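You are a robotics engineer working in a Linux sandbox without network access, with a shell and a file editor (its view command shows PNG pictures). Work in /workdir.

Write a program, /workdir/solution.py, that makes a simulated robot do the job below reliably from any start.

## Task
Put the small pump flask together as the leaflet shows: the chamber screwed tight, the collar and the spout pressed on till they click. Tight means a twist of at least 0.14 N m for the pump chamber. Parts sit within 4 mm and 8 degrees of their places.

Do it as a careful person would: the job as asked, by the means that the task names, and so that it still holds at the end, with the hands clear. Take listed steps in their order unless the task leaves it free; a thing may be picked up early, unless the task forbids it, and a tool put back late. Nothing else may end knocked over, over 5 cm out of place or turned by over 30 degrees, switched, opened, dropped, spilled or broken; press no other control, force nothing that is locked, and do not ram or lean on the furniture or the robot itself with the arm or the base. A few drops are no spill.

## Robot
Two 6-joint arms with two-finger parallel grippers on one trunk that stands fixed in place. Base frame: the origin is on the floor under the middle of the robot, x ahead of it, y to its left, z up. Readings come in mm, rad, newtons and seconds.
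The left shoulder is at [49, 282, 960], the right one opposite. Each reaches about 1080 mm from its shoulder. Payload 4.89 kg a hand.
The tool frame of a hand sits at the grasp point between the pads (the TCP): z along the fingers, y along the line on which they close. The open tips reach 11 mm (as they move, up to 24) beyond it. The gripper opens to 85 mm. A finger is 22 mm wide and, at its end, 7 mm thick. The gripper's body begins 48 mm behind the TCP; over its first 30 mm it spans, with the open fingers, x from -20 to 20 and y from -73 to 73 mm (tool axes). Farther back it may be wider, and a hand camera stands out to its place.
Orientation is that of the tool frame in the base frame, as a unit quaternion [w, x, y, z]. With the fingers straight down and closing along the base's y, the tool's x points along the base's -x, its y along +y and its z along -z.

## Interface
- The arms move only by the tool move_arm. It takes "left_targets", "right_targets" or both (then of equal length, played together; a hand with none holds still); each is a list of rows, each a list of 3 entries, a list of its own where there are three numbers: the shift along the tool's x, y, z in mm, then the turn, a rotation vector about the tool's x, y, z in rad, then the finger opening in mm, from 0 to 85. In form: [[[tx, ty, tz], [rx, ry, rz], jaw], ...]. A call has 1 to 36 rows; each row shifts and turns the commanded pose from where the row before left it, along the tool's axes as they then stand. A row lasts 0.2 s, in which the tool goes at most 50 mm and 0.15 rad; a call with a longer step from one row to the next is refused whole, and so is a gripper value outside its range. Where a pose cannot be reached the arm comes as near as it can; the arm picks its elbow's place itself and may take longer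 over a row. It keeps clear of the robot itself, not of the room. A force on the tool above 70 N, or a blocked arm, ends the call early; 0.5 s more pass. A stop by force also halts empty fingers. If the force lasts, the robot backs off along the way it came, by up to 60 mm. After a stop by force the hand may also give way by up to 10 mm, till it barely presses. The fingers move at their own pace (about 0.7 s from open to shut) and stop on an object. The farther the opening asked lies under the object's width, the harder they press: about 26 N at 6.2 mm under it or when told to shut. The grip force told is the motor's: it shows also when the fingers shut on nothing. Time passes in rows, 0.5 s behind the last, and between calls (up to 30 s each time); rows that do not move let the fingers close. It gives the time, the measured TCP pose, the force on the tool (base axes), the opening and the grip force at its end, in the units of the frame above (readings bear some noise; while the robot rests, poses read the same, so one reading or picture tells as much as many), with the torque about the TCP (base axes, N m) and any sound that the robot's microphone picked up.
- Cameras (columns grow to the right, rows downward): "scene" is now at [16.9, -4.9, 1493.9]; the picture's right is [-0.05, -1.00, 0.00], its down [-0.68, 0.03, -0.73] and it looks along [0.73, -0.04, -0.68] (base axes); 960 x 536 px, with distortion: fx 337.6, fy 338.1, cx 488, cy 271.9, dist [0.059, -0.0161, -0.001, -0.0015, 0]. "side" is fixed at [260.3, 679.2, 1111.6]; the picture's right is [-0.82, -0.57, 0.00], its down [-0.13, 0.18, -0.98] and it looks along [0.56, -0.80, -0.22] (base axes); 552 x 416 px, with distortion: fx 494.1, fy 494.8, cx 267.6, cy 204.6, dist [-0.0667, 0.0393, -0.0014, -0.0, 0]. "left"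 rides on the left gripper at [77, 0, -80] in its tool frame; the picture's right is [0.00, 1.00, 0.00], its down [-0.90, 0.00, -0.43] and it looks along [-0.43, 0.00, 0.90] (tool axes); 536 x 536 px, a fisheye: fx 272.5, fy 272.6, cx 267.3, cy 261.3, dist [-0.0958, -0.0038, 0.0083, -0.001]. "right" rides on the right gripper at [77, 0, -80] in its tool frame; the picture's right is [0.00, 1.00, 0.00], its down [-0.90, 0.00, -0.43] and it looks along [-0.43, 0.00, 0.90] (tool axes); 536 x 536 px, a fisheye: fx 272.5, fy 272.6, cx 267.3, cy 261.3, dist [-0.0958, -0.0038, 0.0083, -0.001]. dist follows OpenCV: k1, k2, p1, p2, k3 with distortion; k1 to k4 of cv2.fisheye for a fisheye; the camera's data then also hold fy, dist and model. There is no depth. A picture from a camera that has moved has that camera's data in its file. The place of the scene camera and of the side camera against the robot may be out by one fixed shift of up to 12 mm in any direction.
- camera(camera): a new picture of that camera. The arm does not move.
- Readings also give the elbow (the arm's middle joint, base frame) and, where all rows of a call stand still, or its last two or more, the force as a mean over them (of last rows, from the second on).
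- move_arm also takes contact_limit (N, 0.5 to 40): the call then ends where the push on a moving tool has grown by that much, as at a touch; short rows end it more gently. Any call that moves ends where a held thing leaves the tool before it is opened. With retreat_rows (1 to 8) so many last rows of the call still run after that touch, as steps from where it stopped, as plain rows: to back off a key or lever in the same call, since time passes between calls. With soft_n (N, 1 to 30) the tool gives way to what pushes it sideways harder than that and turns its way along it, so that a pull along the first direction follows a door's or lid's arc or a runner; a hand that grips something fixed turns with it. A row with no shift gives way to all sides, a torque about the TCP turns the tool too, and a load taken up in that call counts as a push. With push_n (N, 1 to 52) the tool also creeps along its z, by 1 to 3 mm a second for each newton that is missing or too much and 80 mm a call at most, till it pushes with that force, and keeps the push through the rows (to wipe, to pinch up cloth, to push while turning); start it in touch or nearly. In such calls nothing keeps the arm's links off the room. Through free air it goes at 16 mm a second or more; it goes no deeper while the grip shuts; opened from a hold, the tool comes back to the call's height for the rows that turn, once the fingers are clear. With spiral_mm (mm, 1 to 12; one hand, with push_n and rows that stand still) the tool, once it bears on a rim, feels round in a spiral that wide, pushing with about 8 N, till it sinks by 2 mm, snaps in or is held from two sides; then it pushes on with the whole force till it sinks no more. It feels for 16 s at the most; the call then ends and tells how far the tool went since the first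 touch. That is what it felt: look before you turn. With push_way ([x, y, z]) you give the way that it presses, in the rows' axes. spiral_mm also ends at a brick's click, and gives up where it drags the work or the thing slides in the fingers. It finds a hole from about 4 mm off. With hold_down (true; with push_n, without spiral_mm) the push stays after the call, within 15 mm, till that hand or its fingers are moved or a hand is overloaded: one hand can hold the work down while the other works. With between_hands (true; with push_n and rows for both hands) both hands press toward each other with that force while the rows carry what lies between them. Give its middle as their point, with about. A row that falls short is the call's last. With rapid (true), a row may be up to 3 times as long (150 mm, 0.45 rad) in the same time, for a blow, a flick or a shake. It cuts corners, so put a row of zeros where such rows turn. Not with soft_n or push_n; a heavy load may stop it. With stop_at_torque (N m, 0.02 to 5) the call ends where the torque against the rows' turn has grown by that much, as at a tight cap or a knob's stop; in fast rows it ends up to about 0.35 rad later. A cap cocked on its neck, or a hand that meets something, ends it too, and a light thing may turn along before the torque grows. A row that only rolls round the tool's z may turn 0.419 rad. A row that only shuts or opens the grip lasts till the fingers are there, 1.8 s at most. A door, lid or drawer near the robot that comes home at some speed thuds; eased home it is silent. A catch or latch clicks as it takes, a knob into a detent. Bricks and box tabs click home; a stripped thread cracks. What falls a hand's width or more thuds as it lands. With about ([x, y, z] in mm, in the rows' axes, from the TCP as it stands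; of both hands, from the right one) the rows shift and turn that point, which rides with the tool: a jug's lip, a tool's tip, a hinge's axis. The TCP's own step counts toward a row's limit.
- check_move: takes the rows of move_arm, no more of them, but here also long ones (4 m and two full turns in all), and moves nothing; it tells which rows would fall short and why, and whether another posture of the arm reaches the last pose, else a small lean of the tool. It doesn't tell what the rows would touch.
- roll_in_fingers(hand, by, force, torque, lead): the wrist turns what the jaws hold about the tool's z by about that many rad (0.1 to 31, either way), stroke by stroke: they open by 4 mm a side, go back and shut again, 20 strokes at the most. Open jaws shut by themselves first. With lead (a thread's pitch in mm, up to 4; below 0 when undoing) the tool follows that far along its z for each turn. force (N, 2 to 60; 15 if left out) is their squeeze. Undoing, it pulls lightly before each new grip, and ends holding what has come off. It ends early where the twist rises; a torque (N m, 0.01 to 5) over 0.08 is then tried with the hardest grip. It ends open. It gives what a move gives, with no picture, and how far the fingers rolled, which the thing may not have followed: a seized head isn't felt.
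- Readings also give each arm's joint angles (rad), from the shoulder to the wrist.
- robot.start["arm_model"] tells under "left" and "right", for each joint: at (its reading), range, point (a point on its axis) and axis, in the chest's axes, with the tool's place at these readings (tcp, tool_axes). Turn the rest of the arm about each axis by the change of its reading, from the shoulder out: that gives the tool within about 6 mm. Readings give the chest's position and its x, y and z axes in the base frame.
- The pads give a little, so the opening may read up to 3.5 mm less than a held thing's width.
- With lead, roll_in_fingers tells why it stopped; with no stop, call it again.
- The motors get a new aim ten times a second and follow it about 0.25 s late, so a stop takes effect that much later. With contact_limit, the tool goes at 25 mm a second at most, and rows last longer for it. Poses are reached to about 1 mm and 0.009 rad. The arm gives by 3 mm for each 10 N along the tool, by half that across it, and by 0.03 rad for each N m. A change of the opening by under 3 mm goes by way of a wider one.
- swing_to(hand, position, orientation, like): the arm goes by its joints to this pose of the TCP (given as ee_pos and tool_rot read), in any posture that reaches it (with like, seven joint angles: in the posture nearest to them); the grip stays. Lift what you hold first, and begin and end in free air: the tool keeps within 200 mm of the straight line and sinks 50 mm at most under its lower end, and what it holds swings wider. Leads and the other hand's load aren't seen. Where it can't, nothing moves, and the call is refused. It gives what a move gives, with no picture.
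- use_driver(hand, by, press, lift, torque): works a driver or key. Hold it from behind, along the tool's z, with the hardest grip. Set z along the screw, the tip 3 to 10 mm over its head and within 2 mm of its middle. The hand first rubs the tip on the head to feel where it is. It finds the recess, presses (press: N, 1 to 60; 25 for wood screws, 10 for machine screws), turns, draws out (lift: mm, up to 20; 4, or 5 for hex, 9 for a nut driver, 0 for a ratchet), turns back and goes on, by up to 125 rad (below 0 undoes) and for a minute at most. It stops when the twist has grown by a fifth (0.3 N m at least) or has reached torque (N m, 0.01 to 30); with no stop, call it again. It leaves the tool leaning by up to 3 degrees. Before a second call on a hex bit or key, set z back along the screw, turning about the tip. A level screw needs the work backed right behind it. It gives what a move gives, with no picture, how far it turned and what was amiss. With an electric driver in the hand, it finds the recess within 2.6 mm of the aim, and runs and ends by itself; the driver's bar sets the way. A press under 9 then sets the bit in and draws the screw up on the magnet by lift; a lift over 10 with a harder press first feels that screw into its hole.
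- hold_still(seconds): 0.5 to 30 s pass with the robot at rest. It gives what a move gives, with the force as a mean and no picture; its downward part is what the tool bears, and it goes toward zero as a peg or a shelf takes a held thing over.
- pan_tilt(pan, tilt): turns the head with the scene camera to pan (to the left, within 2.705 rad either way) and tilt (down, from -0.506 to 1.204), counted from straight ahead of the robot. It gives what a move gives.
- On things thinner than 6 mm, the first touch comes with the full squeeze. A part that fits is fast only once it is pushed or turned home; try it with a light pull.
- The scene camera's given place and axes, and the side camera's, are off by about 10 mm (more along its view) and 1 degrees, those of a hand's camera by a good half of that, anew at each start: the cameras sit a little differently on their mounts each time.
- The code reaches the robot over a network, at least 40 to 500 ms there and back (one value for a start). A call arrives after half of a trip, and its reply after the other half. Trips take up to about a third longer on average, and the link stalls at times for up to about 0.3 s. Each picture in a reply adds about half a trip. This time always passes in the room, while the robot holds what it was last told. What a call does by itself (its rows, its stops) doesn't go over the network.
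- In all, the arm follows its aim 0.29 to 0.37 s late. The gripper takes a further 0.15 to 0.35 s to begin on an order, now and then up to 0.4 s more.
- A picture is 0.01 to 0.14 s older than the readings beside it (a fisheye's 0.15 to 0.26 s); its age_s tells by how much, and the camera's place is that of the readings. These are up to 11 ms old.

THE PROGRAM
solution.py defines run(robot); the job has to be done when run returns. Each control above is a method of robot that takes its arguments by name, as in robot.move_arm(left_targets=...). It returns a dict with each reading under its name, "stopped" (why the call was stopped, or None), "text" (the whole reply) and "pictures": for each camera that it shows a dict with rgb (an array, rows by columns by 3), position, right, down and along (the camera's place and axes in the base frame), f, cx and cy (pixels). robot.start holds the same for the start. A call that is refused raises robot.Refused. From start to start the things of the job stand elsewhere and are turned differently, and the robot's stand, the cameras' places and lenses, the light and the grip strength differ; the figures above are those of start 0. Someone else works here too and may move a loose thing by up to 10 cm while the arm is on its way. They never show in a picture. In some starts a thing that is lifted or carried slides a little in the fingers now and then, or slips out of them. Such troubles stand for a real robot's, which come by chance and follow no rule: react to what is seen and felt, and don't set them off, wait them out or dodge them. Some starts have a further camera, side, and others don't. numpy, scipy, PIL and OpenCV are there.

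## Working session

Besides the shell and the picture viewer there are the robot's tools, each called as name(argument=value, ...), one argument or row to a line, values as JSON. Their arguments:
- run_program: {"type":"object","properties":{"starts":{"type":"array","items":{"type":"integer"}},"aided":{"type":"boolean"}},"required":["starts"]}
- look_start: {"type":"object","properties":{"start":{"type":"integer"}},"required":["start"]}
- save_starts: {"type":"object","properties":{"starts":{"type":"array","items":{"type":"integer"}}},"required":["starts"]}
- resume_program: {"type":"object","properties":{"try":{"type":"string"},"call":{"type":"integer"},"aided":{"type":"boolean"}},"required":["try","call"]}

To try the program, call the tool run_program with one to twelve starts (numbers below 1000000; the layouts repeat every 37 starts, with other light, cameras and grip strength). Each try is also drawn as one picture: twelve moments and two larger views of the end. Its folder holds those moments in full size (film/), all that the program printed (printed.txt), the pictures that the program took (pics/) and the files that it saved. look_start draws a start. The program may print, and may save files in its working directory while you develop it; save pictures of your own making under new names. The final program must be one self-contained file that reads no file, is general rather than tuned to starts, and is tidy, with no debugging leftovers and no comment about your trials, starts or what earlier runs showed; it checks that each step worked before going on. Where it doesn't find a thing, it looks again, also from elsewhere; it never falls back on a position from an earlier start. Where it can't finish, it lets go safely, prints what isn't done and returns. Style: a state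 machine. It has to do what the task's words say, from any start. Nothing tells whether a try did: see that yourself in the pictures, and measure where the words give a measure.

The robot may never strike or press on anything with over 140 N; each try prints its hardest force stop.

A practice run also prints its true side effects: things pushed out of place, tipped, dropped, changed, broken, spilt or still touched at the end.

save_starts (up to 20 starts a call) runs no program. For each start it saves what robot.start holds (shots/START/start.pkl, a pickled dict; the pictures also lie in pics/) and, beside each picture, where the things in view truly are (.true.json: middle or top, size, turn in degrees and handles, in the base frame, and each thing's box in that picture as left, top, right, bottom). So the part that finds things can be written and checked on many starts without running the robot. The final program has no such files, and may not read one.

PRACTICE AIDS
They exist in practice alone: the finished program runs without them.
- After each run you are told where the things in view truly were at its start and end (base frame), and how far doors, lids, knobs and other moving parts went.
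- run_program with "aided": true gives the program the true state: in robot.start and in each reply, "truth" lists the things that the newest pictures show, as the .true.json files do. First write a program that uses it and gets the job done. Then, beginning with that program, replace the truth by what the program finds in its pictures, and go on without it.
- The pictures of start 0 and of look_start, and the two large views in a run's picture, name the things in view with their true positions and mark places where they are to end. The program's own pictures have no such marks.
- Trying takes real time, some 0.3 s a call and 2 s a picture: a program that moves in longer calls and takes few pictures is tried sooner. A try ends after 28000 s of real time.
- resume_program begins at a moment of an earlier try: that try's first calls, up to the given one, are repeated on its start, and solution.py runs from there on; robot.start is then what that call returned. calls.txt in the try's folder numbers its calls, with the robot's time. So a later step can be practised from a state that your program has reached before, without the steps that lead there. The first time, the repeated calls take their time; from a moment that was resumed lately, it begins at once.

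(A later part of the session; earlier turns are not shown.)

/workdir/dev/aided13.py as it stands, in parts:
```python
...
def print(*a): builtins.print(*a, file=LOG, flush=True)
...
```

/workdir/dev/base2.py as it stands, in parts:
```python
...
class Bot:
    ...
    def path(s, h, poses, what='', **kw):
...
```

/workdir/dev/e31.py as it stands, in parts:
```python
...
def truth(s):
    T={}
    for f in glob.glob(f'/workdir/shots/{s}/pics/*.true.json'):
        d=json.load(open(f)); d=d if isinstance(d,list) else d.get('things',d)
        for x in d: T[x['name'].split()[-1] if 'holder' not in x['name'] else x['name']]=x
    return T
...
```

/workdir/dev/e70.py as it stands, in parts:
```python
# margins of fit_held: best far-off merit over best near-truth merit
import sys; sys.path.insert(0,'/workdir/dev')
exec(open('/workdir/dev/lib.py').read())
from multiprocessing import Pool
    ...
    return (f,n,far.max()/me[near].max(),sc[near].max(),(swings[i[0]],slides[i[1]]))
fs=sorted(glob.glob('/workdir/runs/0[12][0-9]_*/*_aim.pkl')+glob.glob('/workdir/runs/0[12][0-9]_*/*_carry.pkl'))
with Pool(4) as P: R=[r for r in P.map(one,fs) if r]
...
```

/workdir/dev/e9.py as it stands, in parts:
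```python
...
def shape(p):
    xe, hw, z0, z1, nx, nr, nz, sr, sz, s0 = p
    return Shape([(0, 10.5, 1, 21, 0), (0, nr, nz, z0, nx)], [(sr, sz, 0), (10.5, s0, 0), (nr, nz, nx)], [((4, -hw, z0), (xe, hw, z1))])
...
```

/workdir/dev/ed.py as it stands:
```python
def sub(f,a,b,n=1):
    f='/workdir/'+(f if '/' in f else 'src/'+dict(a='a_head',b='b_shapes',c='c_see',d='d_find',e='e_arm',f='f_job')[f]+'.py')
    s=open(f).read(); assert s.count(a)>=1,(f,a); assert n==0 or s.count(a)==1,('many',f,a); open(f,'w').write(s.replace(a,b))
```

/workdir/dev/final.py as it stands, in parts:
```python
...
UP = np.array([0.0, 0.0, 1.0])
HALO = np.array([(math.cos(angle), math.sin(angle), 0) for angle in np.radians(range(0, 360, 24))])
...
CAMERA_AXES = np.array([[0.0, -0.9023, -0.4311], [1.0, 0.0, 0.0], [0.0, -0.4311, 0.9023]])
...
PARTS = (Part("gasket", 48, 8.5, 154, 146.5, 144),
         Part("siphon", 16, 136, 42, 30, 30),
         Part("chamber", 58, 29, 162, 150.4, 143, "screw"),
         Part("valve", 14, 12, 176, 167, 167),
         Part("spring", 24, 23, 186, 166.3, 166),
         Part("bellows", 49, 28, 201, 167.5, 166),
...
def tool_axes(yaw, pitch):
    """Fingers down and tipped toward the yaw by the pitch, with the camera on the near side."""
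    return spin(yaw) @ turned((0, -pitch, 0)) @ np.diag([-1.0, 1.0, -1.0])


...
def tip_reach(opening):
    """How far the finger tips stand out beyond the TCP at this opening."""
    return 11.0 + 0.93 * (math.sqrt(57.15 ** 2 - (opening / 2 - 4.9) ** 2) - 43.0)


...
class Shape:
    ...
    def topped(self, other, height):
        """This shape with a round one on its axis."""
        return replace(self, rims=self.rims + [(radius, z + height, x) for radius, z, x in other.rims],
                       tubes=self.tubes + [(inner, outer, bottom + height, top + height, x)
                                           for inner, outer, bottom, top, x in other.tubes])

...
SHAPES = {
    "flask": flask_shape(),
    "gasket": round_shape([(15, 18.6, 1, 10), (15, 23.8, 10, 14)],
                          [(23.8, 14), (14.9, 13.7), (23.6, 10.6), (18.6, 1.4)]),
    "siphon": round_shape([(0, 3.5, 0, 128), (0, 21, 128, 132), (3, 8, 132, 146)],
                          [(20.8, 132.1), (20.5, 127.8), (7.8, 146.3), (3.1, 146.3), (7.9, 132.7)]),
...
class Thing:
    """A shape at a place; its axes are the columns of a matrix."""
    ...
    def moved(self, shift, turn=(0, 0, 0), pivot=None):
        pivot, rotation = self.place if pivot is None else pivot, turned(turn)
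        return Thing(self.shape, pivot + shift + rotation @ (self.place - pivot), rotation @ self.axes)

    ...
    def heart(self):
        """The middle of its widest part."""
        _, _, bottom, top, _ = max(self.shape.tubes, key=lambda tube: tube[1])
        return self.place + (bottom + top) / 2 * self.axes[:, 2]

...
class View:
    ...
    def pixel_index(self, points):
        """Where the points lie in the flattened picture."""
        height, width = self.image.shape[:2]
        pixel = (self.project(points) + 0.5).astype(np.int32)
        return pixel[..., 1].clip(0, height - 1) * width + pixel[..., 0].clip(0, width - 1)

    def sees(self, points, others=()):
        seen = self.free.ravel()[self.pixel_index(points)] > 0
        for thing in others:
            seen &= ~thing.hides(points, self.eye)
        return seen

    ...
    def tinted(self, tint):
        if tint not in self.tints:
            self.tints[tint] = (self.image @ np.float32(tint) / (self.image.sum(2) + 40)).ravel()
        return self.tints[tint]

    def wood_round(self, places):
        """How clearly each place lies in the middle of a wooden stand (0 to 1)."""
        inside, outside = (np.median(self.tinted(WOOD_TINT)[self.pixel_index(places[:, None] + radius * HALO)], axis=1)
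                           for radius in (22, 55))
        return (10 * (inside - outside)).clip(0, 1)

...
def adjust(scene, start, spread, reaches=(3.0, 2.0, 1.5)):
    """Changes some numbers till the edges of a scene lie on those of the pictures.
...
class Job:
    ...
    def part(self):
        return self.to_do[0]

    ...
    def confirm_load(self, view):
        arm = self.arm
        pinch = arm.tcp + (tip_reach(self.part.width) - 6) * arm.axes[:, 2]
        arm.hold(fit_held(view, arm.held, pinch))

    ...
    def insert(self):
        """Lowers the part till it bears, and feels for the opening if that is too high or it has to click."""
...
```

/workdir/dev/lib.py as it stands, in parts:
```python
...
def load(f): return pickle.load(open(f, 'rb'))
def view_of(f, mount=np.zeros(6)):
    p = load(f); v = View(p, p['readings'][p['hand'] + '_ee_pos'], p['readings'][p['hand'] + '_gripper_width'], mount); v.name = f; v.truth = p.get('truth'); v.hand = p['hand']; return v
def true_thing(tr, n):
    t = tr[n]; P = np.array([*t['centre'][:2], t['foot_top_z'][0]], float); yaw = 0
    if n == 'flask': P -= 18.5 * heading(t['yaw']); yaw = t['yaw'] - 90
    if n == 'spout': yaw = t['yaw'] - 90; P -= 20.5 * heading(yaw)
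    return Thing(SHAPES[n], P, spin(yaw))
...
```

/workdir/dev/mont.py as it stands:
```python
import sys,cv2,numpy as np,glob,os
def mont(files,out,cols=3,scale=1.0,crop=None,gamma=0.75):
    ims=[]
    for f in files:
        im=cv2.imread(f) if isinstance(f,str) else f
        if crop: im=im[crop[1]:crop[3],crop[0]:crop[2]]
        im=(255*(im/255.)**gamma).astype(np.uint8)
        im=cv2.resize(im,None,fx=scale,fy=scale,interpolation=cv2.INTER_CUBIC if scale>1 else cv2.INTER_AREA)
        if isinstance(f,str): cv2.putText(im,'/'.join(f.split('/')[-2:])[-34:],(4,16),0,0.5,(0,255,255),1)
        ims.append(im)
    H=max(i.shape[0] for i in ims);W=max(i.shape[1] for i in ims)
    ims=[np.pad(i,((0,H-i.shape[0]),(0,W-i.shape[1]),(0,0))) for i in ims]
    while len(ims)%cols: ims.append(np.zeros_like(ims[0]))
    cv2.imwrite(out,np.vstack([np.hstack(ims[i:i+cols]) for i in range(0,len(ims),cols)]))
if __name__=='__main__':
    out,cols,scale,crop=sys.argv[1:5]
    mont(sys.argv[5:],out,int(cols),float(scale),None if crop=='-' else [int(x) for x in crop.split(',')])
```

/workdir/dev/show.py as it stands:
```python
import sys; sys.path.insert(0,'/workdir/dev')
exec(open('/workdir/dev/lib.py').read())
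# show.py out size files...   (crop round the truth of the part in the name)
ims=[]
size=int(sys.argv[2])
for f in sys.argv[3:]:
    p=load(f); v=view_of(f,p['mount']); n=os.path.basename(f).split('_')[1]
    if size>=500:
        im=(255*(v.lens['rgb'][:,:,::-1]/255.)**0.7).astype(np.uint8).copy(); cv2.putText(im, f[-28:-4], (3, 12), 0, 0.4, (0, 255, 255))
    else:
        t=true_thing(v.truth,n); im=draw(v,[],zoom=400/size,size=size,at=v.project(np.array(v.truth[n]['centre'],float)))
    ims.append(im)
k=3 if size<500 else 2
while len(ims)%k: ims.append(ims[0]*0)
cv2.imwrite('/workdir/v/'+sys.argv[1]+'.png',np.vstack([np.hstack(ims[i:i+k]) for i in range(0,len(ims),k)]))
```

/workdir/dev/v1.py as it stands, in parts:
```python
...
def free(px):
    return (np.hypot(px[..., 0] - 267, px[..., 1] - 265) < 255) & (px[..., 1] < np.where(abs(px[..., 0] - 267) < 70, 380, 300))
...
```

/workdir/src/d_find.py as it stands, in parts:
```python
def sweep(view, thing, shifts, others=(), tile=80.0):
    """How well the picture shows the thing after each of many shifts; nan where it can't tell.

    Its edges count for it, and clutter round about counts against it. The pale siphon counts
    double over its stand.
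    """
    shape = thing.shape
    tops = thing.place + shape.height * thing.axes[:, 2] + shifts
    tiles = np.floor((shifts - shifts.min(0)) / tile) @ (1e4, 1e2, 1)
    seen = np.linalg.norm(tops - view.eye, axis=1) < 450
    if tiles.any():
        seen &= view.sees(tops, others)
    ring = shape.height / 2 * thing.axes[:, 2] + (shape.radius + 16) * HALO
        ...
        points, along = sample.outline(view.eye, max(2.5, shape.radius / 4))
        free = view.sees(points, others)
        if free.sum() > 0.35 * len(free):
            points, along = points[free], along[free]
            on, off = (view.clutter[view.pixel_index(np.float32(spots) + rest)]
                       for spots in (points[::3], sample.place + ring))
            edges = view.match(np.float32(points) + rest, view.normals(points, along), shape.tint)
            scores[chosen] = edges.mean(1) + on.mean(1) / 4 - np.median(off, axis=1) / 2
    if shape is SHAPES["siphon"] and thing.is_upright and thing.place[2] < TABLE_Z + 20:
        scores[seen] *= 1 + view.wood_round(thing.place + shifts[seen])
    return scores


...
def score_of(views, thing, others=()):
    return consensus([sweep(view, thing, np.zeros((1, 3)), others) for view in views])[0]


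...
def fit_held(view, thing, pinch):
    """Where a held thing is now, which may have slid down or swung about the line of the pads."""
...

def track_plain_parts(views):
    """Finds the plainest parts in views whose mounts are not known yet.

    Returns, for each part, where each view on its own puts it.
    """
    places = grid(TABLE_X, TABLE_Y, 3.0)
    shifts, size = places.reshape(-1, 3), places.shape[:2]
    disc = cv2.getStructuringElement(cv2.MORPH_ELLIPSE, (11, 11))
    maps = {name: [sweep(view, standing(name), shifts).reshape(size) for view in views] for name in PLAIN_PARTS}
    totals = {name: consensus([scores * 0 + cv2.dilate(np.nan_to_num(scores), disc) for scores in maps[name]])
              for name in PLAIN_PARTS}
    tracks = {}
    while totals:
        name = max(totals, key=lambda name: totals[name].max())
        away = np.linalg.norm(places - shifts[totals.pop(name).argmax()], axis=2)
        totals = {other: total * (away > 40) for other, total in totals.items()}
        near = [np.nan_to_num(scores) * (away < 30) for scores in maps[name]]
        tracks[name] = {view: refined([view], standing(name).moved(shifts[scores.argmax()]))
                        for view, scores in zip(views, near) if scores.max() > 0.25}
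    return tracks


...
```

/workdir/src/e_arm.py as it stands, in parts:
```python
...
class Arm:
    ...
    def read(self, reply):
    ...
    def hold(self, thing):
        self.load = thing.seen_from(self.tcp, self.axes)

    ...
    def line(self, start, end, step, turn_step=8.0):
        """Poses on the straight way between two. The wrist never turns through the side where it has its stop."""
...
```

View /workdir/v/a.png

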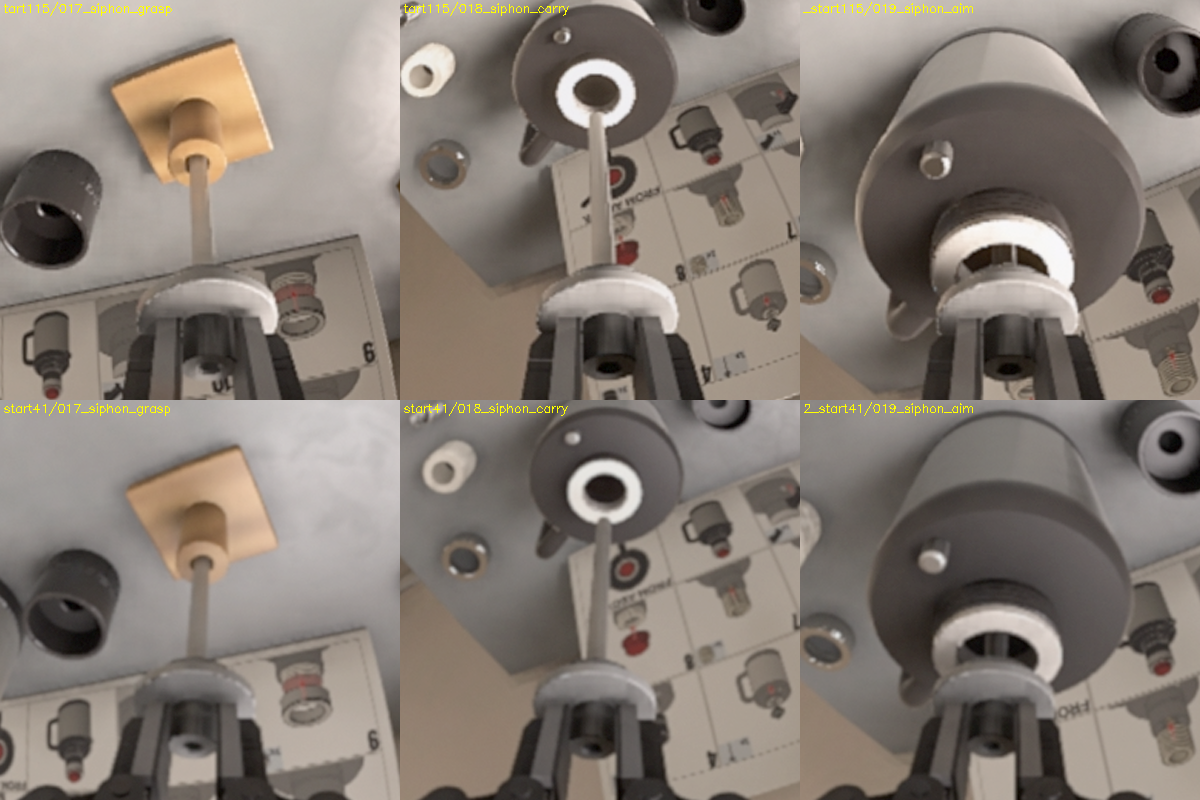

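```bash
cd /workdir; export OMP_NUM_THREADS=1; cat > dev/e71.py <<'E'
# benchmark of fit_held
import sys; sys.path.insert(0,'/workdir/dev')
exec(open('/workdir/dev/lib.py').read())
from multiprocessing import Pool
if len(sys.argv)>2: exec(open(sys.argv[2]).read())
CH=[(0,0),(3,0),(6,2),(11,0),(3,10),(3,-12)]
def one(f):
    p=load(f)
    if p.get('held') is None or not p.get('truth'): return None
    n=os.path.basename(f).split('_')[1]
    if n not in p['truth'] or n not in NAMES: return None
    v=view_of(f,p['mount']); k=[q.name for q in PARTS].index(n); part=PARTS[k]
    held=Thing(SHAPES[n],*p['held']); t=true_thing(v.truth,n)
    if v.truth[n]['tilt']>1 or np.linalg.norm(t.place-held.place)>3 or held.axes[2,2]<0.9994: return None
    fs=SHAPES['flask']
    for q in PARTS[:k]: fs=fs.topped(SHAPES[q.name],q.seat)
    flask=Thing(fs,*p['things']['flask'])
    pinch=v.tcp+(tip_reach(part.width)-6)*v.tool_axes[:,2]; out=[]
    for sl,sw in CH:
        prior=held.moved(sl*UP,sw*v.tool_axes[:,1],pinch-sl*UP)
        r=fit_held(v,prior,pinch,[flask]) if fit_held.__code__.co_argcount>3 else fit_held(v,prior,pinch)
        h=128 if n=='siphon' else 0
        d=r.place+h*r.axes[:,2]-(held.place+h*held.axes[:,2]+t.place+h*UP)/2
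        out.append((math.hypot(*d[:2]),d[2],math.degrees(math.acos(min(1,r.axes[2,2])))))
    return f,n,np.array(out)
NAMES=[q.name for q in PARTS] if sys.argv[1]=='all' else sys.argv[1].split(',')
fs=sorted(glob.glob('/workdir/runs/0[12][0-9]_*/*_aim.pkl')+glob.glob('/workdir/runs/0[12][0-9]_*/*_carry.pkl'))
fs=[f for f in fs if os.path.basename(f).split('_')[1] in NAMES]
with Pool(2) as P: R=[r for r in P.map(one,fs) if r]
for n in NAMES:
    rs=[r for r in R if r[1]==n]; E=np.array([r[2] for r in rs]); bad=(E[...,0]>2.5)|(abs(E[...,1])>2.2)|(E[...,2]>6)
    print('%-8s'%n,len(rs),'bad',bad.sum(0),'side',np.median(E[...,0],0).round(1),'z',np.median(E[...,1],0).round(1),'tilt95',np.percentile(E[...,2],95,axis=0).round(0))
    for r,b in zip(rs,bad):
        if b[0]: print('     ',r[0][14:],r[2][0])
E
time python dev/e71.py all
```

```text
gasket   93 bad [0 0 0 0 5 6] side [0.5 0.5 0.5 0.5 0.5 0.5] z [0.1 0.1 0.1 0.1 0.1 0.1] tilt95 [ 2.  2.  1.  2.  4. 11.]
siphon   81 bad [ 2  2  2  1 47 74] side [0.6 0.6 0.6 0.5 1.3 2.3] z [0.2 0.2 0.  0.2 0.3 1.6] tilt95 [ 4.  4.  4.  4. 12. 14.]
      017_start18/019_siphon_aim.pkl [ 3.34  0.62 10.16]
      022_start41/019_siphon_aim.pkl [ 2.87  0.41 16.18]
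chamber  88 bad [ 0  0  0  0 18  0] side [0.3 0.4 0.4 0.4 0.5 0.4] z [0.3 0.4 0.4 0.4 0.5 0.4] tilt95 [1. 1. 2. 1. 9. 2.]
valve    58 bad [ 1  4  4  2 53 56] side [0.5 0.5 0.4 0.4 2.1 3.3] z [0.2 0.3 0.3 0.3 0.7 0.5] tilt95 [ 2.  2.  4.  2. 11. 14.]
      027_start114/041_valve_aim.pkl [  0.52 -18.17   0.08]
spring   71 bad [ 4  8  7  7 64 53] side [0.6 0.6 0.8 0.5 4.5 4.7] z [-0.1 -0.2 -0.2 -0.2  0.9 -2.1] tilt95 [ 2.  2.  4.  3. 15. 15.]
      017_start0/048_spring_carry.pkl [ 0.31 -3.21  0.37]
      017_start9/036_spring_carry.pkl [ 0.48 -2.76  0.33]
      019_start10/036_spring_carry.pkl [ 0.62 -4.5   2.32]
      021_start9/064_spring_carry.pkl [ 9.87  0.97 17.97]
bellows  95 bad [0 0 0 0 0 0] side [0.3 0.3 0.3 0.3 0.3 0.3] z [0.2 0.2 0.2 0.2 0.2 0.2] tilt95 [1. 1. 1. 1. 1. 1.]
plunger  80 bad [ 0  0  0  0 41 66] side [0.2 0.2 0.2 0.3 1.3 3.1] z [ 0.1  0.1  0.   0.1 -0.1  2.2] tilt95 [ 1.  1.  1.  1. 10. 14.]
collar   73 bad [0 0 0 0 2 0] side [0.3 0.3 0.3 0.3 0.3 0.3] z [0.1 0.1 0.1 0.1 0.1 0.1] tilt95 [1. 1. 1. 1. 1. 1.]
spout    57 bad [ 2  6  5  4 40 34] side [0.5 0.5 0.5 0.5 1.5 1.2] z [ 0.2  0.3  0.1  0.2 -0.3  0.9] tilt95 [ 1.  3.  4.  4. 21. 15.]
      018_start11/035_spout_carry.pkl [ 1.33 -3.05  3.68]
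      027_start116/061_spout_carry.pkl [  6.29 -15.79  20.  ]
real	1m8.035s
user	2m4.581s
sys	0m8.122s
```

```bash
cd /workdir; export OMP_NUM_THREADS=1; PYTHONPATH=dev python - <<'E'
from ed import sub
print(open('dev/ed.py').read())
sub('d','''    if shape is SHAPES["siphon"] and''','''    if shape.tint:
        scores[seen] *= view.tinted_near(shape.tint, thing.heart + shifts[seen], shape.radius / 2)
    if shape is SHAPES["siphon"] and''')
sub('d','''    Its edges count for it, and clutter round about counts against it. The pale siphon counts
    double over its stand.''','''    Its edges count for it, and clutter round about counts against it. A coloured thing has to show
    its colour, and the pale siphon counts double over its stand.''')
sub('c','''    def wood_round(self''','''    def tinted_near(self, tint, places, radius):
        """How clearly a tint shows close round each place (0 to 1)."""
        return (8 * self.tinted(tint)[self.pixel_index(places[:, None] + radius * HALO[::3])].mean(1)).clip(0, 1)

    def wood_round(self''')
E
cat > dev/e72.py <<'E'
# tint at the true heart
import sys; sys.path.insert(0,'/workdir/dev')
exec(open('/workdir/dev/lib.py').read())
from multiprocessing import Pool
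def one(f):
    p=load(f)
    if not p.get('truth'): return []
    v=view_of(f,p['mount']); out=[]; nm,st=os.path.basename(f)[:-4].split('_')[1:3]
    if st=='survey' and not p['mount'].any(): return []
    for n in ('valve','plunger'):
        if n in v.truth and n==nm and v.truth[n]['tilt']<5:
            t=true_thing(v.truth,n); s=SHAPES[n]
            if v.sees(t.heart[None],[true_thing(v.truth,'flask')])[0]:
                out.append((n,st,v.tinted(s.tint)[v.pixel_index(t.heart+s.radius/2*HALO[::3])].mean(),np.percentile(v.tinted(s.tint)[v.free.ravel()>0],90),f[14:]))
    return out
fs=sorted(glob.glob('/workdir/runs/0[12][0-9]_*/*_valve_*.pkl')+glob.glob('/workdir/runs/0[12][0-9]_*/*_plunger_*.pkl'))
with Pool(2) as P: R=sum(P.map(one,fs),[])
for n in ('valve','plunger'):
    for st in ('survey','approach','descend','grasp','carry','aim','check'):
        rs=sorted([r for r in R if r[:2]==(n,st)],key=lambda r:r[2])
        if rs: print(n,st,len(rs),np.array([r[2] for r in rs[:5]]),'med %.2f'%np.median([r[2] for r in rs]),'bg90 max %.2f'%max(r[3] for r in rs),rs[0][4])
E
python dev/e72.py
```

```text
def sub(f,a,b,n=1):
    f='/workdir/'+(f if '/' in f else 'src/'+dict(a='a_head',b='b_shapes',c='c_see',d='d_find',e='e_arm',f='f_job')[f]+'.py')
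    s=open(f).read(); assert s.count(a)>=1,(f,a); assert n==0 or s.count(a)==1,('many',f,a); open(f,'w').write(s.replace(a,b))
multiprocessing.pool.RemoteTraceback: 
"""
Traceback (most recent call last):
  File "/workdir/dev/e72.py", line 8, in one
    v=view_of(f,p['mount']); out=[]; nm,st=os.path.basename(f)[:-4].split('_')[1:3]
                ~^^^^^^^^^
KeyError: 'mount'
"""

The above exception was the direct cause of the following exception:

Traceback (most recent call last):
  File "/workdir/dev/e72.py", line 17, in <module>
    with Pool(2) as P: R=sum(P.map(one,fs),[])
                             ~~~~~^^^^^^^^
KeyError: 'mount'
```

```bash
cd /workdir; export OMP_NUM_THREADS=1; sed -i "s/if not p.get('truth'): return \[\]/if not p.get('truth') or 'mount' not in p: return []/" dev/e72.py; python dev/e72.py
```

```text
valve survey 6 [0.18 0.23 0.37 0.4  0.5 ] med 0.39 bg90 max 0.05 021_start2/138_valve_survey.pkl
valve approach 65 [0.2  0.24 0.27 0.32 0.36] med 0.48 bg90 max 0.10 022_start45/027_valve_approach.pkl
valve descend 47 [0.32 0.37 0.39 0.43 0.44] med 0.49 bg90 max 0.10 022_start45/028_valve_descend.pkl
valve grasp 50 [0.1  0.15 0.16 0.2  0.2 ] med 0.31 bg90 max 0.10 023_start87/177_valve_grasp.pkl
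valve carry 52 [0.05 0.1  0.15 0.16 0.19] med 0.31 bg90 max 0.10 023_start93/157_valve_carry.pkl
valve aim 40 [0.03 0.07 0.08 0.08 0.1 ] med 0.24 bg90 max 0.09 027_start115/031_valve_aim.pkl
valve check 38 [0.4  0.44 0.44 0.46 0.46] med 0.52 bg90 max 0.09 027_start115/032_valve_check.pkl
plunger survey 43 [-0.    0.12  0.28  0.33  0.33] med 0.51 bg90 max 0.05 021_start8/102_plunger_survey.pkl
plunger approach 71 [0.4  0.42 0.42 0.42 0.42] med 0.50 bg90 max 0.04 021_start1/116_plunger_approach.pkl
plunger descend 50 [0.41 0.41 0.41 0.42 0.43] med 0.48 bg90 max 0.04 027_start111/062_plunger_descend.pkl
plunger grasp 64 [-0.    0.    0.01  0.01  0.33] med 0.46 bg90 max 0.06 023_start87/115_plunger_grasp.pkl
plunger carry 43 [0.31 0.33 0.38 0.38 0.4 ] med 0.46 bg90 max 0.05 027_start116/049_plunger_carry.pkl
plunger aim 39 [0.32 0.38 0.4  0.4  0.41] med 0.47 bg90 max 0.05 027_start116/050_plunger_aim.pkl
plunger check 41 [0.32 0.36 0.36 0.36 0.36] med 0.46 bg90 max 0.05 027_start116/051_plunger_check.pkl
```

```bash
cd /workdir; export OMP_NUM_THREADS=1; python dev/show.py a 110 runs/027_start115/031*.pkl runs/023_start93/157*.pkl runs/023_start87/177*.pkl runs/027_start111/*valve_aim.pkl runs/027_start113/*valve_aim.pkl runs/023_start87/115*.pkl
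```

```text
(no output)
```

View /workdir/v/a.png

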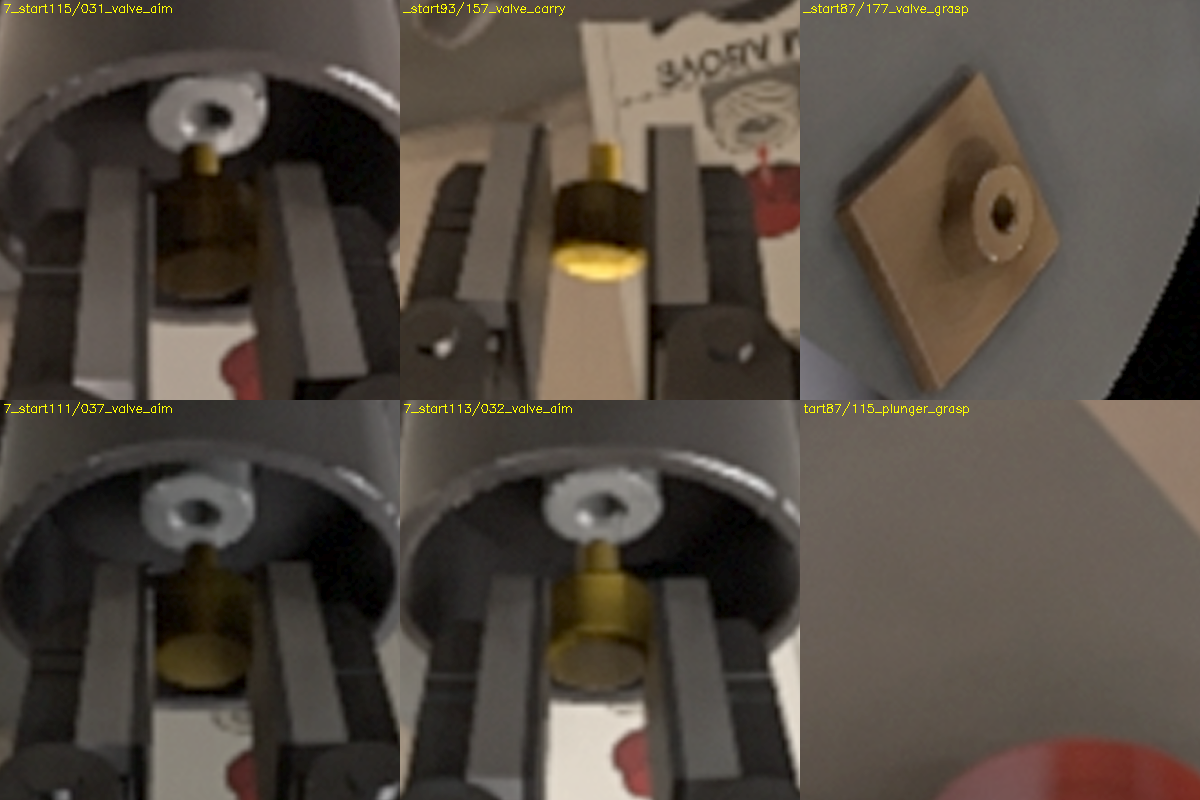

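```bash
cd /workdir; export OMP_NUM_THREADS=1; PYTHONPATH=dev python - <<'E'
from ed import sub
sub('d','''view.tinted_near(shape.tint, thing.heart + shifts[seen], shape.radius / 2)''','''view.tinted_near(shape.tint, thing.heart + shifts[seen], shape.radius / 2).clip(0.4)''')
E
cat > dev/var1.py <<'E'
PS,PW=float(os.environ.get('PS',0.93)),float(os.environ.get('PW',0.75)); MODE=os.environ.get('MODE','score'); LAT=float(os.environ.get('LAT',0.3))
def fit_held(view, thing, pinch, others):
    hinge = view.tool_axes[:, 1]
    slides, swings = np.arange(-11.0, 5.1), np.arange(-24.0, 24.1, 3.0)
    scores = np.nan_to_num([sweep(view, thing.moved(0, swing * hinge, pinch), slides[:, None] * UP, others) for swing in swings])
    swing, slide = np.unravel_index(scores.argmax(), scores.shape)
    guesses = [(thing, 1.0, 1e-3), (thing.moved(slides[scores[swings == 0].argmax()] * UP), PS, 1e-3),
               (thing.moved(slides[slide] * UP, swings[swing] * hinge, pinch), PW, 1.0)]
    def fitted(guess, weight, play):
        def placed(numbers):
            return guess.moved(numbers[:3], numbers[3] * hinge + numbers[4] * UP, pinch)
        numbers, agreement = adjust(lambda numbers: [(view, placed(numbers), others)], np.zeros(5), (LAT, LAT, 1.5, play, 1e-3 if thing.shape.is_round else 2))
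        found = placed(numbers)
        s = score_of([view], found, others)
        return found, weight * {'score': s, 'agree': agreement, 'both': s + agreement}[MODE]
    return max((fitted(*g) for g in guesses), key=lambda r: r[1])[0]
E
for m in score agree; do echo MODE $m; MODE=$m python dev/e71.py all dev/var1.py; done
```

```text
MODE score
gasket   93 bad [0 0 0 0 0 1] side [0.4 0.4 0.4 0.4 0.5 0.5] z [ 0.   0.  -0.1  0.   0.1  0.1] tilt95 [0. 0. 2. 0. 2. 2.]
siphon   81 bad [ 1  1  5  4 30 43] side [0.4 0.5 0.6 0.5 1.2 1.7] z [0.1 0.  0.1 0.1 0.1 0.5] tilt95 [ 1.  3.  4.  3. 10. 12.]
      017_start11/018_siphon_carry.pkl [1.62 0.9  6.23]
chamber  88 bad [0 0 0 0 1 0] side [0.3 0.3 1.  0.3 0.3 0.3] z [0.3 0.3 0.5 0.4 0.2 0.4] tilt95 [1. 1. 2. 1. 1. 1.]
valve    58 bad [ 4  5  8  6 53 48] side [0.5 0.5 0.4 0.5 2.4 3.3] z [0.2 0.3 0.3 0.3 0.7 0.5] tilt95 [ 1.  1. 26. 13. 28. 36.]
      017_start0/043_valve_aim.pkl [0.48 2.77 0.42]
      018_start11/006_valve_aim.pkl [1.8  1.83 6.01]
      019_start18/032_valve_aim.pkl [ 6.76  4.9  21.2 ]
      022_start54/031_valve_aim.pkl [ 3.67 -0.54 12.1 ]
spring   71 bad [ 6 11  8  3 55 31] side [0.4 0.5 1.  0.4 4.5 1.5] z [-0.1 -0.2 -0.2 -0.1  0.9 -0.4] tilt95 [ 1.  3.  4.  1. 10. 12.]
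      017_start0/048_spring_carry.pkl [ 0.31 -3.23  0.34]
      017_start9/036_spring_carry.pkl [ 0.46 -2.79  0.3 ]
      019_start10/036_spring_carry.pkl [ 1.06 -4.02  0.23]
      021_start9/064_spring_carry.pkl [11.45 -9.85 20.96]
      022_start44/036_spring_carry.pkl [ 7.57 -6.05 15.15]
      022_start44/037_spring_aim.pkl [3.08 1.84 5.82]
bellows  95 bad [0 0 0 0 0 0] side [0.3 0.3 0.7 0.3 0.3 0.3] z [0.2 0.2 0.2 0.2 0.2 0.2] tilt95 [0. 0. 2. 0. 1. 1.]
plunger  80 bad [ 0  0  0  0 10 28] side [0.3 0.3 0.3 0.3 0.3 0.5] z [ 0.1  0.1 -0.5  0.1  0.1  0.4] tilt95 [ 1.  1.  2.  1. 10. 12.]
collar   73 bad [0 0 0 0 0 0] side [0.3 0.3 0.3 0.3 0.3 0.3] z [0.1 0.1 0.  0.1 0.1 0.1] tilt95 [0. 0. 2. 0. 1. 1.]
spout    57 bad [ 2  0  7  3 36 14] side [0.4 0.4 0.6 0.4 1.9 0.5] z [ 0.1  0.1 -1.1  0.2 -0.4  0.3] tilt95 [ 1.  0.  3.  1. 34. 12.]
      027_start116/061_spout_carry.pkl [  5.16 -12.33  15.72]
      027_start116/078_spout_aim.pkl [  4.22 -11.48  12.21]
MODE agree
gasket   93 bad [0 0 0 0 1 1] side [0.4 0.4 0.5 0.4 0.5 0.5] z [0.  0.  0.1 0.1 0.1 0.1] tilt95 [0. 1. 2. 2. 2. 2.]
siphon   81 bad [ 0  3  2  3 52 51] side [0.4 0.5 0.5 0.4 1.4 2. ] z [0.1 0.1 0.  0.1 0.5 0.7] tilt95 [ 0.  1.  2.  1. 10. 12.]
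chamber  88 bad [0 0 0 0 1 1] side [0.3 0.3 0.6 0.3 0.3 0.3] z [0.3 0.3 0.4 0.4 0.2 0.4] tilt95 [1. 1. 2. 1. 1. 1.]
valve    58 bad [ 1  3  7 13 47 53] side [0.5 0.5 0.4 0.5 2.3 3.4] z [0.1 0.2 0.3 0.4 0.3 0.3] tilt95 [ 1.  6. 12.  1. 11. 12.]
      018_start11/006_valve_aim.pkl [1.8  1.83 6.01]
spring   71 bad [ 0 10 11  2 57 60] side [0.4 0.4 1.  0.4 4.5 5.2] z [-0.1 -0.1 -0.2 -0.1  2.1 -1.2] tilt95 [ 0.  0.  2.  0. 10. 12.]
bellows  95 bad [0 0 0 0 0 0] side [0.3 0.3 0.3 0.3 0.3 0.3] z [0.2 0.2 0.2 0.2 0.2 0.2] tilt95 [0. 0. 2. 0. 1. 1.]
plunger  80 bad [0 0 0 0 0 0] side [0.3 0.3 0.3 0.3 0.3 0.3] z [ 0.1  0.1 -0.5  0.1  0.1  0.1] tilt95 [1. 1. 2. 1. 1. 2.]
collar   73 bad [0 0 0 0 0 0] side [0.3 0.3 0.3 0.3 0.3 0.3] z [0.1 0.1 0.1 0.1 0.1 0.1] tilt95 [0. 0. 2. 0. 1. 1.]
spout    57 bad [ 0  1  4  1 33 35] side [0.4 0.4 0.6 0.4 1.7 2.1] z [ 0.1  0.1 -0.6  0.2 -0.1  3.9] tilt95 [ 0.  1.  2.  0. 10. 12.]
```

```bash
cd /workdir; export OMP_NUM_THREADS=1; sed -i 's/CH=\[(0,0),(3,0),(6,2),(11,0)/CH=[(0,0),(3,0),(6,2),(9,0)/' dev/e71.py; for e in "PW=0 PS=0.93" "PW=0 PS=1.0" "PW=0 PS=0.97 MODE=both"; do echo $e; env MODE=agree $e python dev/e71.py siphon,valve,spring,spout dev/var1.py; done;  env MODE=agree PW=0.85 PS=0.97 python dev/e71.py siphon,spring,spout dev/var1.py
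```

```text
PW=0 PS=0.93
siphon   81 bad [ 0  3  2  1 81 81] side [0.4 0.5 0.5 0.5 1.9 2.4] z [0.1 0.1 0.  0.1 0.8 1.8] tilt95 [ 0.  0.  2.  0. 10. 12.]
valve    58 bad [ 0  4  5  9 58 58] side [0.5 0.5 0.4 0.5 2.4 3.4] z [0.1 0.2 0.4 0.2 0.7 0.3] tilt95 [ 0.  0.  2.  0. 10. 12.]
spring   71 bad [ 0 10 11  4 71 71] side [0.4 0.4 1.  0.4 4.7 5.2] z [-0.1 -0.1 -0.2 -0.1  2.4 -2.1] tilt95 [ 0.  0.  2.  0. 10. 12.]
spout    57 bad [ 0  0  4  0 57 57] side [0.4 0.4 0.6 0.4 2.3 2.4] z [ 0.1  0.1 -1.2  0.1  0.3  4.7] tilt95 [ 0.  0.  2.  0. 10. 12.]
PW=0 PS=1.0
siphon   81 bad [ 0  2  2  1 81 81] side [0.5 0.5 0.5 0.5 1.9 2.4] z [ 0.1  0.1  0.   0.1 -0.7  1.4] tilt95 [ 0.  0.  2.  0. 10. 12.]
valve    58 bad [ 0  1  4  7 58 58] side [0.5 0.5 0.4 0.5 2.4 3.4] z [0.1 0.2 0.3 0.2 0.7 0.3] tilt95 [ 0.  0.  2.  0. 10. 12.]
spring   71 bad [ 1 10  7  3 71 71] side [0.4 0.4 1.  0.4 4.7 5.2] z [-0.1 -0.1 -0.2 -0.1  2.  -3.3] tilt95 [ 0.  0.  2.  0. 10. 12.]
      017_start9/036_spring_carry.pkl [ 0.46 -2.79  0.3 ]
spout    57 bad [ 0  0  4  0 57 57] side [0.4 0.4 0.6 0.4 2.3 2.4] z [ 0.1  0.1 -1.2  0.1 -5.9  4.9] tilt95 [ 0.  0.  2.  0. 10. 12.]
PW=0 PS=0.97 MODE=both
siphon   81 bad [ 0  1  2  1 81 81] side [0.5 0.5 0.5 0.5 1.9 2.4] z [ 0.1  0.1  0.   0.1 -0.8  1.1] tilt95 [ 0.  0.  2.  0. 10. 12.]
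valve    58 bad [ 0  2  4  2 58 58] side [0.5 0.5 0.4 0.5 2.4 3.4] z [0.1 0.2 0.3 0.2 0.6 0.3] tilt95 [ 0.  0.  2.  0. 10. 12.]
spring   71 bad [ 2  9  7  2 71 71] side [0.4 0.4 1.  0.4 4.7 5.2] z [-0.1 -0.2 -0.2 -0.1  1.6 -3.3] tilt95 [ 0.  0.  2.  0. 10. 12.]
      017_start9/036_spring_carry.pkl [ 0.46 -2.79  0.3 ]
      021_start9/064_spring_carry.pkl [ 0.56 -2.31  0.02]
spout    57 bad [ 0  0  4  0 57 57] side [0.4 0.4 0.6 0.4 2.3 2.4] z [ 0.1  0.1 -1.2  0.1 -6.4  4.9] tilt95 [ 0.  0.  2.  0. 10. 12.]
siphon   81 bad [ 1  1  2  1 32 30] side [0.5 0.5 0.5 0.5 1.2 1. ] z [0.1 0.1 0.  0.1 0.3 0.3] tilt95 [ 1.  1.  2.  3. 10. 12.]
      027_start118/018_siphon_carry.pkl [2.05 0.53 8.91]
spring   71 bad [ 0 10  8  2 43 44] side [0.4 0.4 1.  0.4 4.4 4.8] z [-0.1 -0.1 -0.2 -0.1  0.9 -0.5] tilt95 [ 0.  1.  2.  1. 10. 12.]
spout    57 bad [ 0  1  3  0 28 21] side [0.4 0.4 0.6 0.4 0.9 0.7] z [ 0.1  0.1 -0.2  0.1 -0.1  0.4] tilt95 [ 0.  1.  3.  0. 33. 12.]
```

```bash
cd /workdir; export OMP_NUM_THREADS=1; PYTHONPATH=dev python - <<'E'
from ed import sub
s=open('src/d_find.py').read()
a=s.index('def fit_held'); b=s.index('def track_plain_parts')
s=s[:a]+'''def fit_held(view, thing, pinch, others):
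    """Where a held thing is now: as it was, slid down or, if that suits far better, swung about the pads' line."""
    hinge, shape = view.tool_axes[:, 1], thing.shape
    slides, swings = np.arange(-10.0, 5.1), np.arange(-24.0 if shape.is_round else -66.0, 24.1, 3.0)
    scores = np.nan_to_num([sweep(view, thing.moved(0, swing * hinge, pinch), slides[:, None] * UP, others)
                            for swing in swings])

    def fitted(slide, swing, trust):
        def placed(numbers):
            return thing.moved(numbers[:3] + slide * UP, (numbers[3] + swing) * hinge + numbers[4] * UP, pinch)

        numbers, agreement = adjust(lambda numbers: [(view, placed(numbers), others)], np.zeros(5),
                                    (0.3, 0.3, 1.5, 1 if swing else 1e-3, 1e-3 if shape.is_round else 2))
        return placed(numbers), trust * agreement

    fits = [fitted(0, 0, 1.0), fitted(slides[scores[swings == 0].argmax()], 0, 0.97)]
    if shape.radius > 8:
        swing, slide = np.unravel_index(scores.argmax(), scores.shape)
        fits.append(fitted(slides[slide], swings[swing], 0.78))
    return max(fits, key=lambda fit: fit[1])[0]


'''+s[b:]
open('src/d_find.py','w').write(s)
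sub('f','arm.hold(fit_held(view, arm.held, pinch))','arm.hold(fit_held(view, arm.held, pinch, [self.flask]))')
E
cat > dev/e73.py <<'E'
import sys; sys.path.insert(0,'/workdir/dev')
exec(open('/workdir/dev/lib.py').read())
for f in sys.argv[1:]:
    p=load(f); n=os.path.basename(f).split('_')[1]
    v=view_of(f,p['mount']); k=[q.name for q in PARTS].index(n); part=PARTS[k]
    held=Thing(SHAPES[n],*p['held']); t=true_thing(v.truth,n)
    fs=SHAPES['flask']
    for q in PARTS[:k]: fs=fs.topped(SHAPES[q.name],q.seat)
    pinch=v.tcp+(tip_reach(part.width)-6)*v.tool_axes[:,2]
    r=fit_held(v,held,pinch,[Thing(fs,*p['things']['flask'])])
    print(f[5:],'true tilt',v.truth[n]['tilt'],'before',held.place-t.place,'after',r.place-t.place,'swing %.0f'%(Rotation.from_matrix(r.axes@held.axes.T).as_rotvec(degrees=True)@v.tool_axes[:,1]))
E
python dev/e73.py runs/027_start119/060*.pkl runs/027_start119/024*.pkl runs/027_start115/06[4]*.pkl runs/027_start115/077*.pkl runs/027_start112/097*.pkl runs/022_start53/0[26]4*.pkl runs/027_start44/{031,038,075}*.pkl runs/019_start16/018*.pkl runs/027_start114/050*.pkl; python dev/e71.py all
```

```text
027_start119/060_spout_carry.pkl true tilt 55 before [-11.65  -1.47  44.38] after [-1.04  0.46 47.61] swing -63
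027_start119/024_chamber_carry.pkl true tilt 3 before [ 3.91 -1.68  6.63] after [ 3.82 -1.66  1.3 ] swing -0
027_start115/064_plunger_carry.pkl true tilt 0 before [0.18 0.79 4.89] after [0.15 0.72 0.8 ] swing -0
027_start115/077_spout_aim.pkl true tilt 5 before [-1.9   0.35  5.78] after [-1.94  0.15  6.24] swing -0
027_start112/097_spout_carry.pkl true tilt 5 before [-0.87  1.06  4.18] after [-0.9   0.99  4.27] swing -0
022_start53/024_chamber_carry.pkl true tilt 0 before [0.15 0.35 5.11] after [ 0.14  0.26 -0.05] swing 0
022_start53/064_spout_aim.pkl true tilt 4 before [0.09 1.29 3.44] after [0.1  1.31 3.34] swing 0
027_start44/031_valve_carry.pkl true tilt 2 before [ 2.9  -0.05 -2.02] after [ 2.84 -0.14 -2.08] swing -0
027_start44/038_spring_aim.pkl true tilt 4 before [-1.35 -0.83  1.78] after [-1.32 -0.84  1.78] swing -0
027_start44/075_spout_aim.pkl true tilt 2 before [-0.77  0.8   3.72] after [-0.8   0.79  2.86] swing -0
019_start16/018_gasket_carry.pkl true tilt 16 before [2.32 0.3  3.09] after [2.42 0.46 3.53] swing -0
027_start114/050_spring_carry.pkl true tilt 12 before [-3.05 -2.45  1.45] after [-3.   -2.5   3.61] swing -0
gasket   93 bad [0 0 0 0 1 1] side [0.4 0.4 0.5 0.4 0.5 0.5] z [0.  0.  0.1 0.  0.  0.1] tilt95 [0. 0. 2. 0. 2. 2.]
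siphon   81 bad [ 1  2  2  2 53 49] side [0.5 0.5 0.5 0.5 1.4 2. ] z [0.1 0.1 0.  0.1 0.1 0.7] tilt95 [ 1.  1.  2.  1. 10. 12.]
      027_start118/018_siphon_carry.pkl [2.05 0.53 8.91]
chamber  88 bad [0 0 0 0 1 1] side [0.3 0.3 0.8 0.3 0.3 0.4] z [0.3 0.4 0.4 0.4 0.2 0.4] tilt95 [1. 1. 2. 1. 1. 2.]
valve    58 bad [ 0  3  4  9 58 58] side [0.5 0.5 0.4 0.5 2.4 3.4] z [0.1 0.2 0.3 0.2 0.7 0.3] tilt95 [ 0.  0.  2.  0. 10. 12.]
spring   71 bad [ 0 11  7  1 55 58] side [0.4 0.4 1.  0.4 4.5 5.2] z [-0.1 -0.1 -0.2 -0.1  1.5 -1.7] tilt95 [ 0.  0.  2.  0. 10. 12.]
bellows  95 bad [0 0 0 0 0 0] side [0.3 0.3 0.3 0.3 0.3 0.3] z [0.2 0.2 0.2 0.2 0.2 0.2] tilt95 [0. 0. 2. 0. 1. 1.]
plunger  80 bad [0 0 0 0 0 0] side [0.3 0.3 0.3 0.3 0.3 0.3] z [ 0.1  0.1 -0.5  0.1  0.1  0.1] tilt95 [1. 1. 2. 1. 1. 2.]
collar   73 bad [0 0 0 0 0 0] side [0.3 0.3 0.3 0.3 0.3 0.3] z [ 0.1  0.1 -0.   0.1  0.1  0.1] tilt95 [0. 0. 2. 0. 1. 1.]
spout    57 bad [ 0  1  4  0 31 31] side [0.4 0.4 0.6 0.4 1.2 2. ] z [ 0.1  0.1 -0.8  0.1 -0.1  2. ] tilt95 [ 0.  0.  2.  0. 10. 12.]
```

```bash
cd /workdir; export OMP_NUM_THREADS=1; cat > dev/e74.py <<'E'
import sys; sys.path.insert(0,'/workdir/dev')
exec(open('/workdir/dev/lib.py').read())
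tot=0
for d in sorted(glob.glob('/workdir/runs/0[1-9][0-9]_*')):
    if d.split('/')[-1][:3] in ('021','023','024','025','026'): continue
    last=None
    for f in sorted(glob.glob(d+'/*.pkl')):
        n,st=(os.path.basename(f)[:-4].split('_')+['',''])[1:3]
        if st not in ('grasp','carry','aim'): last=None; continue
        p=load(f)
        if 'mount' not in p or n not in (p.get('truth') or {}): continue
        A=Rotation.from_matrix(np.array([p['right'],p['down'],p['along']]).T@CAMERA_AXES.T).as_matrix(); tcp=np.array(p['readings'][p['hand']+'_ee_pos'])
        c=(np.array(p['truth'][n]['centre'])-tcp)@A; tilt=p['truth'][n]['tilt']; pitch=math.degrees(math.asin(-A[2,0]))
        if last and (last[0],st) in (('grasp','carry'),('carry','aim')):
            tot+=1
            if np.linalg.norm(c-last[1])>2.3: print(f[14:],'shift',(c-last[1]).round(1),'world',(A@(c-last[1])).round(1),'tilt',last[2],tilt,'pitch %.0f %.0f'%(last[3],pitch))
        last=(st,c,tilt,pitch)
print(tot)
E
python dev/e74.py
```

```text
016_start7/063_collar_carry.pkl shift [ 0.7  0.1 -2.3] world [-1.3 -0.6  1.9] tilt 0 1 pitch 20 20
017_start18/054_bellows_carry.pkl shift [ 1.3 -0.2 -4.9] world [-2.5 -1.5  4.2] tilt 0 2 pitch 20 20
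019_start2/060_spout_carry.pkl shift [ 9.7 -0.9 11.1] world [ -0.1  -1.2 -14.8] tilt 0 4 pitch 40 40
022_start41/055_bellows_aim.pkl shift [ 2.   0.8 -2.6] world [-2.8 -0.7  1.8] tilt 0 3 pitch 20 20
022_start46/054_collar_carry.pkl shift [ 0.6 -0.2 -3. ] world [-1.3 -0.9  2.6] tilt 0 2 pitch 20 20
022_start53/024_chamber_carry.pkl shift [2.7 0.3 5.5] world [-0.5  0.5 -6.1] tilt 0 0 pitch 20 20
027_start115/052_bellows_carry.pkl shift [ 2.2  0.1 -3.8] world [-3.  -1.4  2.8] tilt 0 3 pitch 20 20
027_start115/064_plunger_carry.pkl shift [ 1.9 -0.3  3.4] world [-0.4 -0.6 -3.9] tilt 0 0 pitch 20 20
027_start115/077_spout_aim.pkl shift [-0.   0.1  2.5] world [ 0.9  0.  -2.3] tilt 0 5 pitch 20 21
027_start117/051_plunger_carry.pkl shift [2.6 0.  3.4] world [-1.1 -0.6 -4.1] tilt 1 0 pitch 20 20
027_start119/024_chamber_carry.pkl shift [ 5.7 -0.1  2.8] world [-3.9  1.8 -4.6] tilt 0 3 pitch 20 21
027_start119/042_bellows_carry.pkl shift [ 0.3  0.2 -3.3] world [-1.3 -0.5  3. ] tilt 0 2 pitch 20 20
027_start119/060_spout_carry.pkl shift [-2.5 -0.8 25.7] world [ 11.3   0.5 -23.3] tilt 0 55 pitch 20 20
717
```

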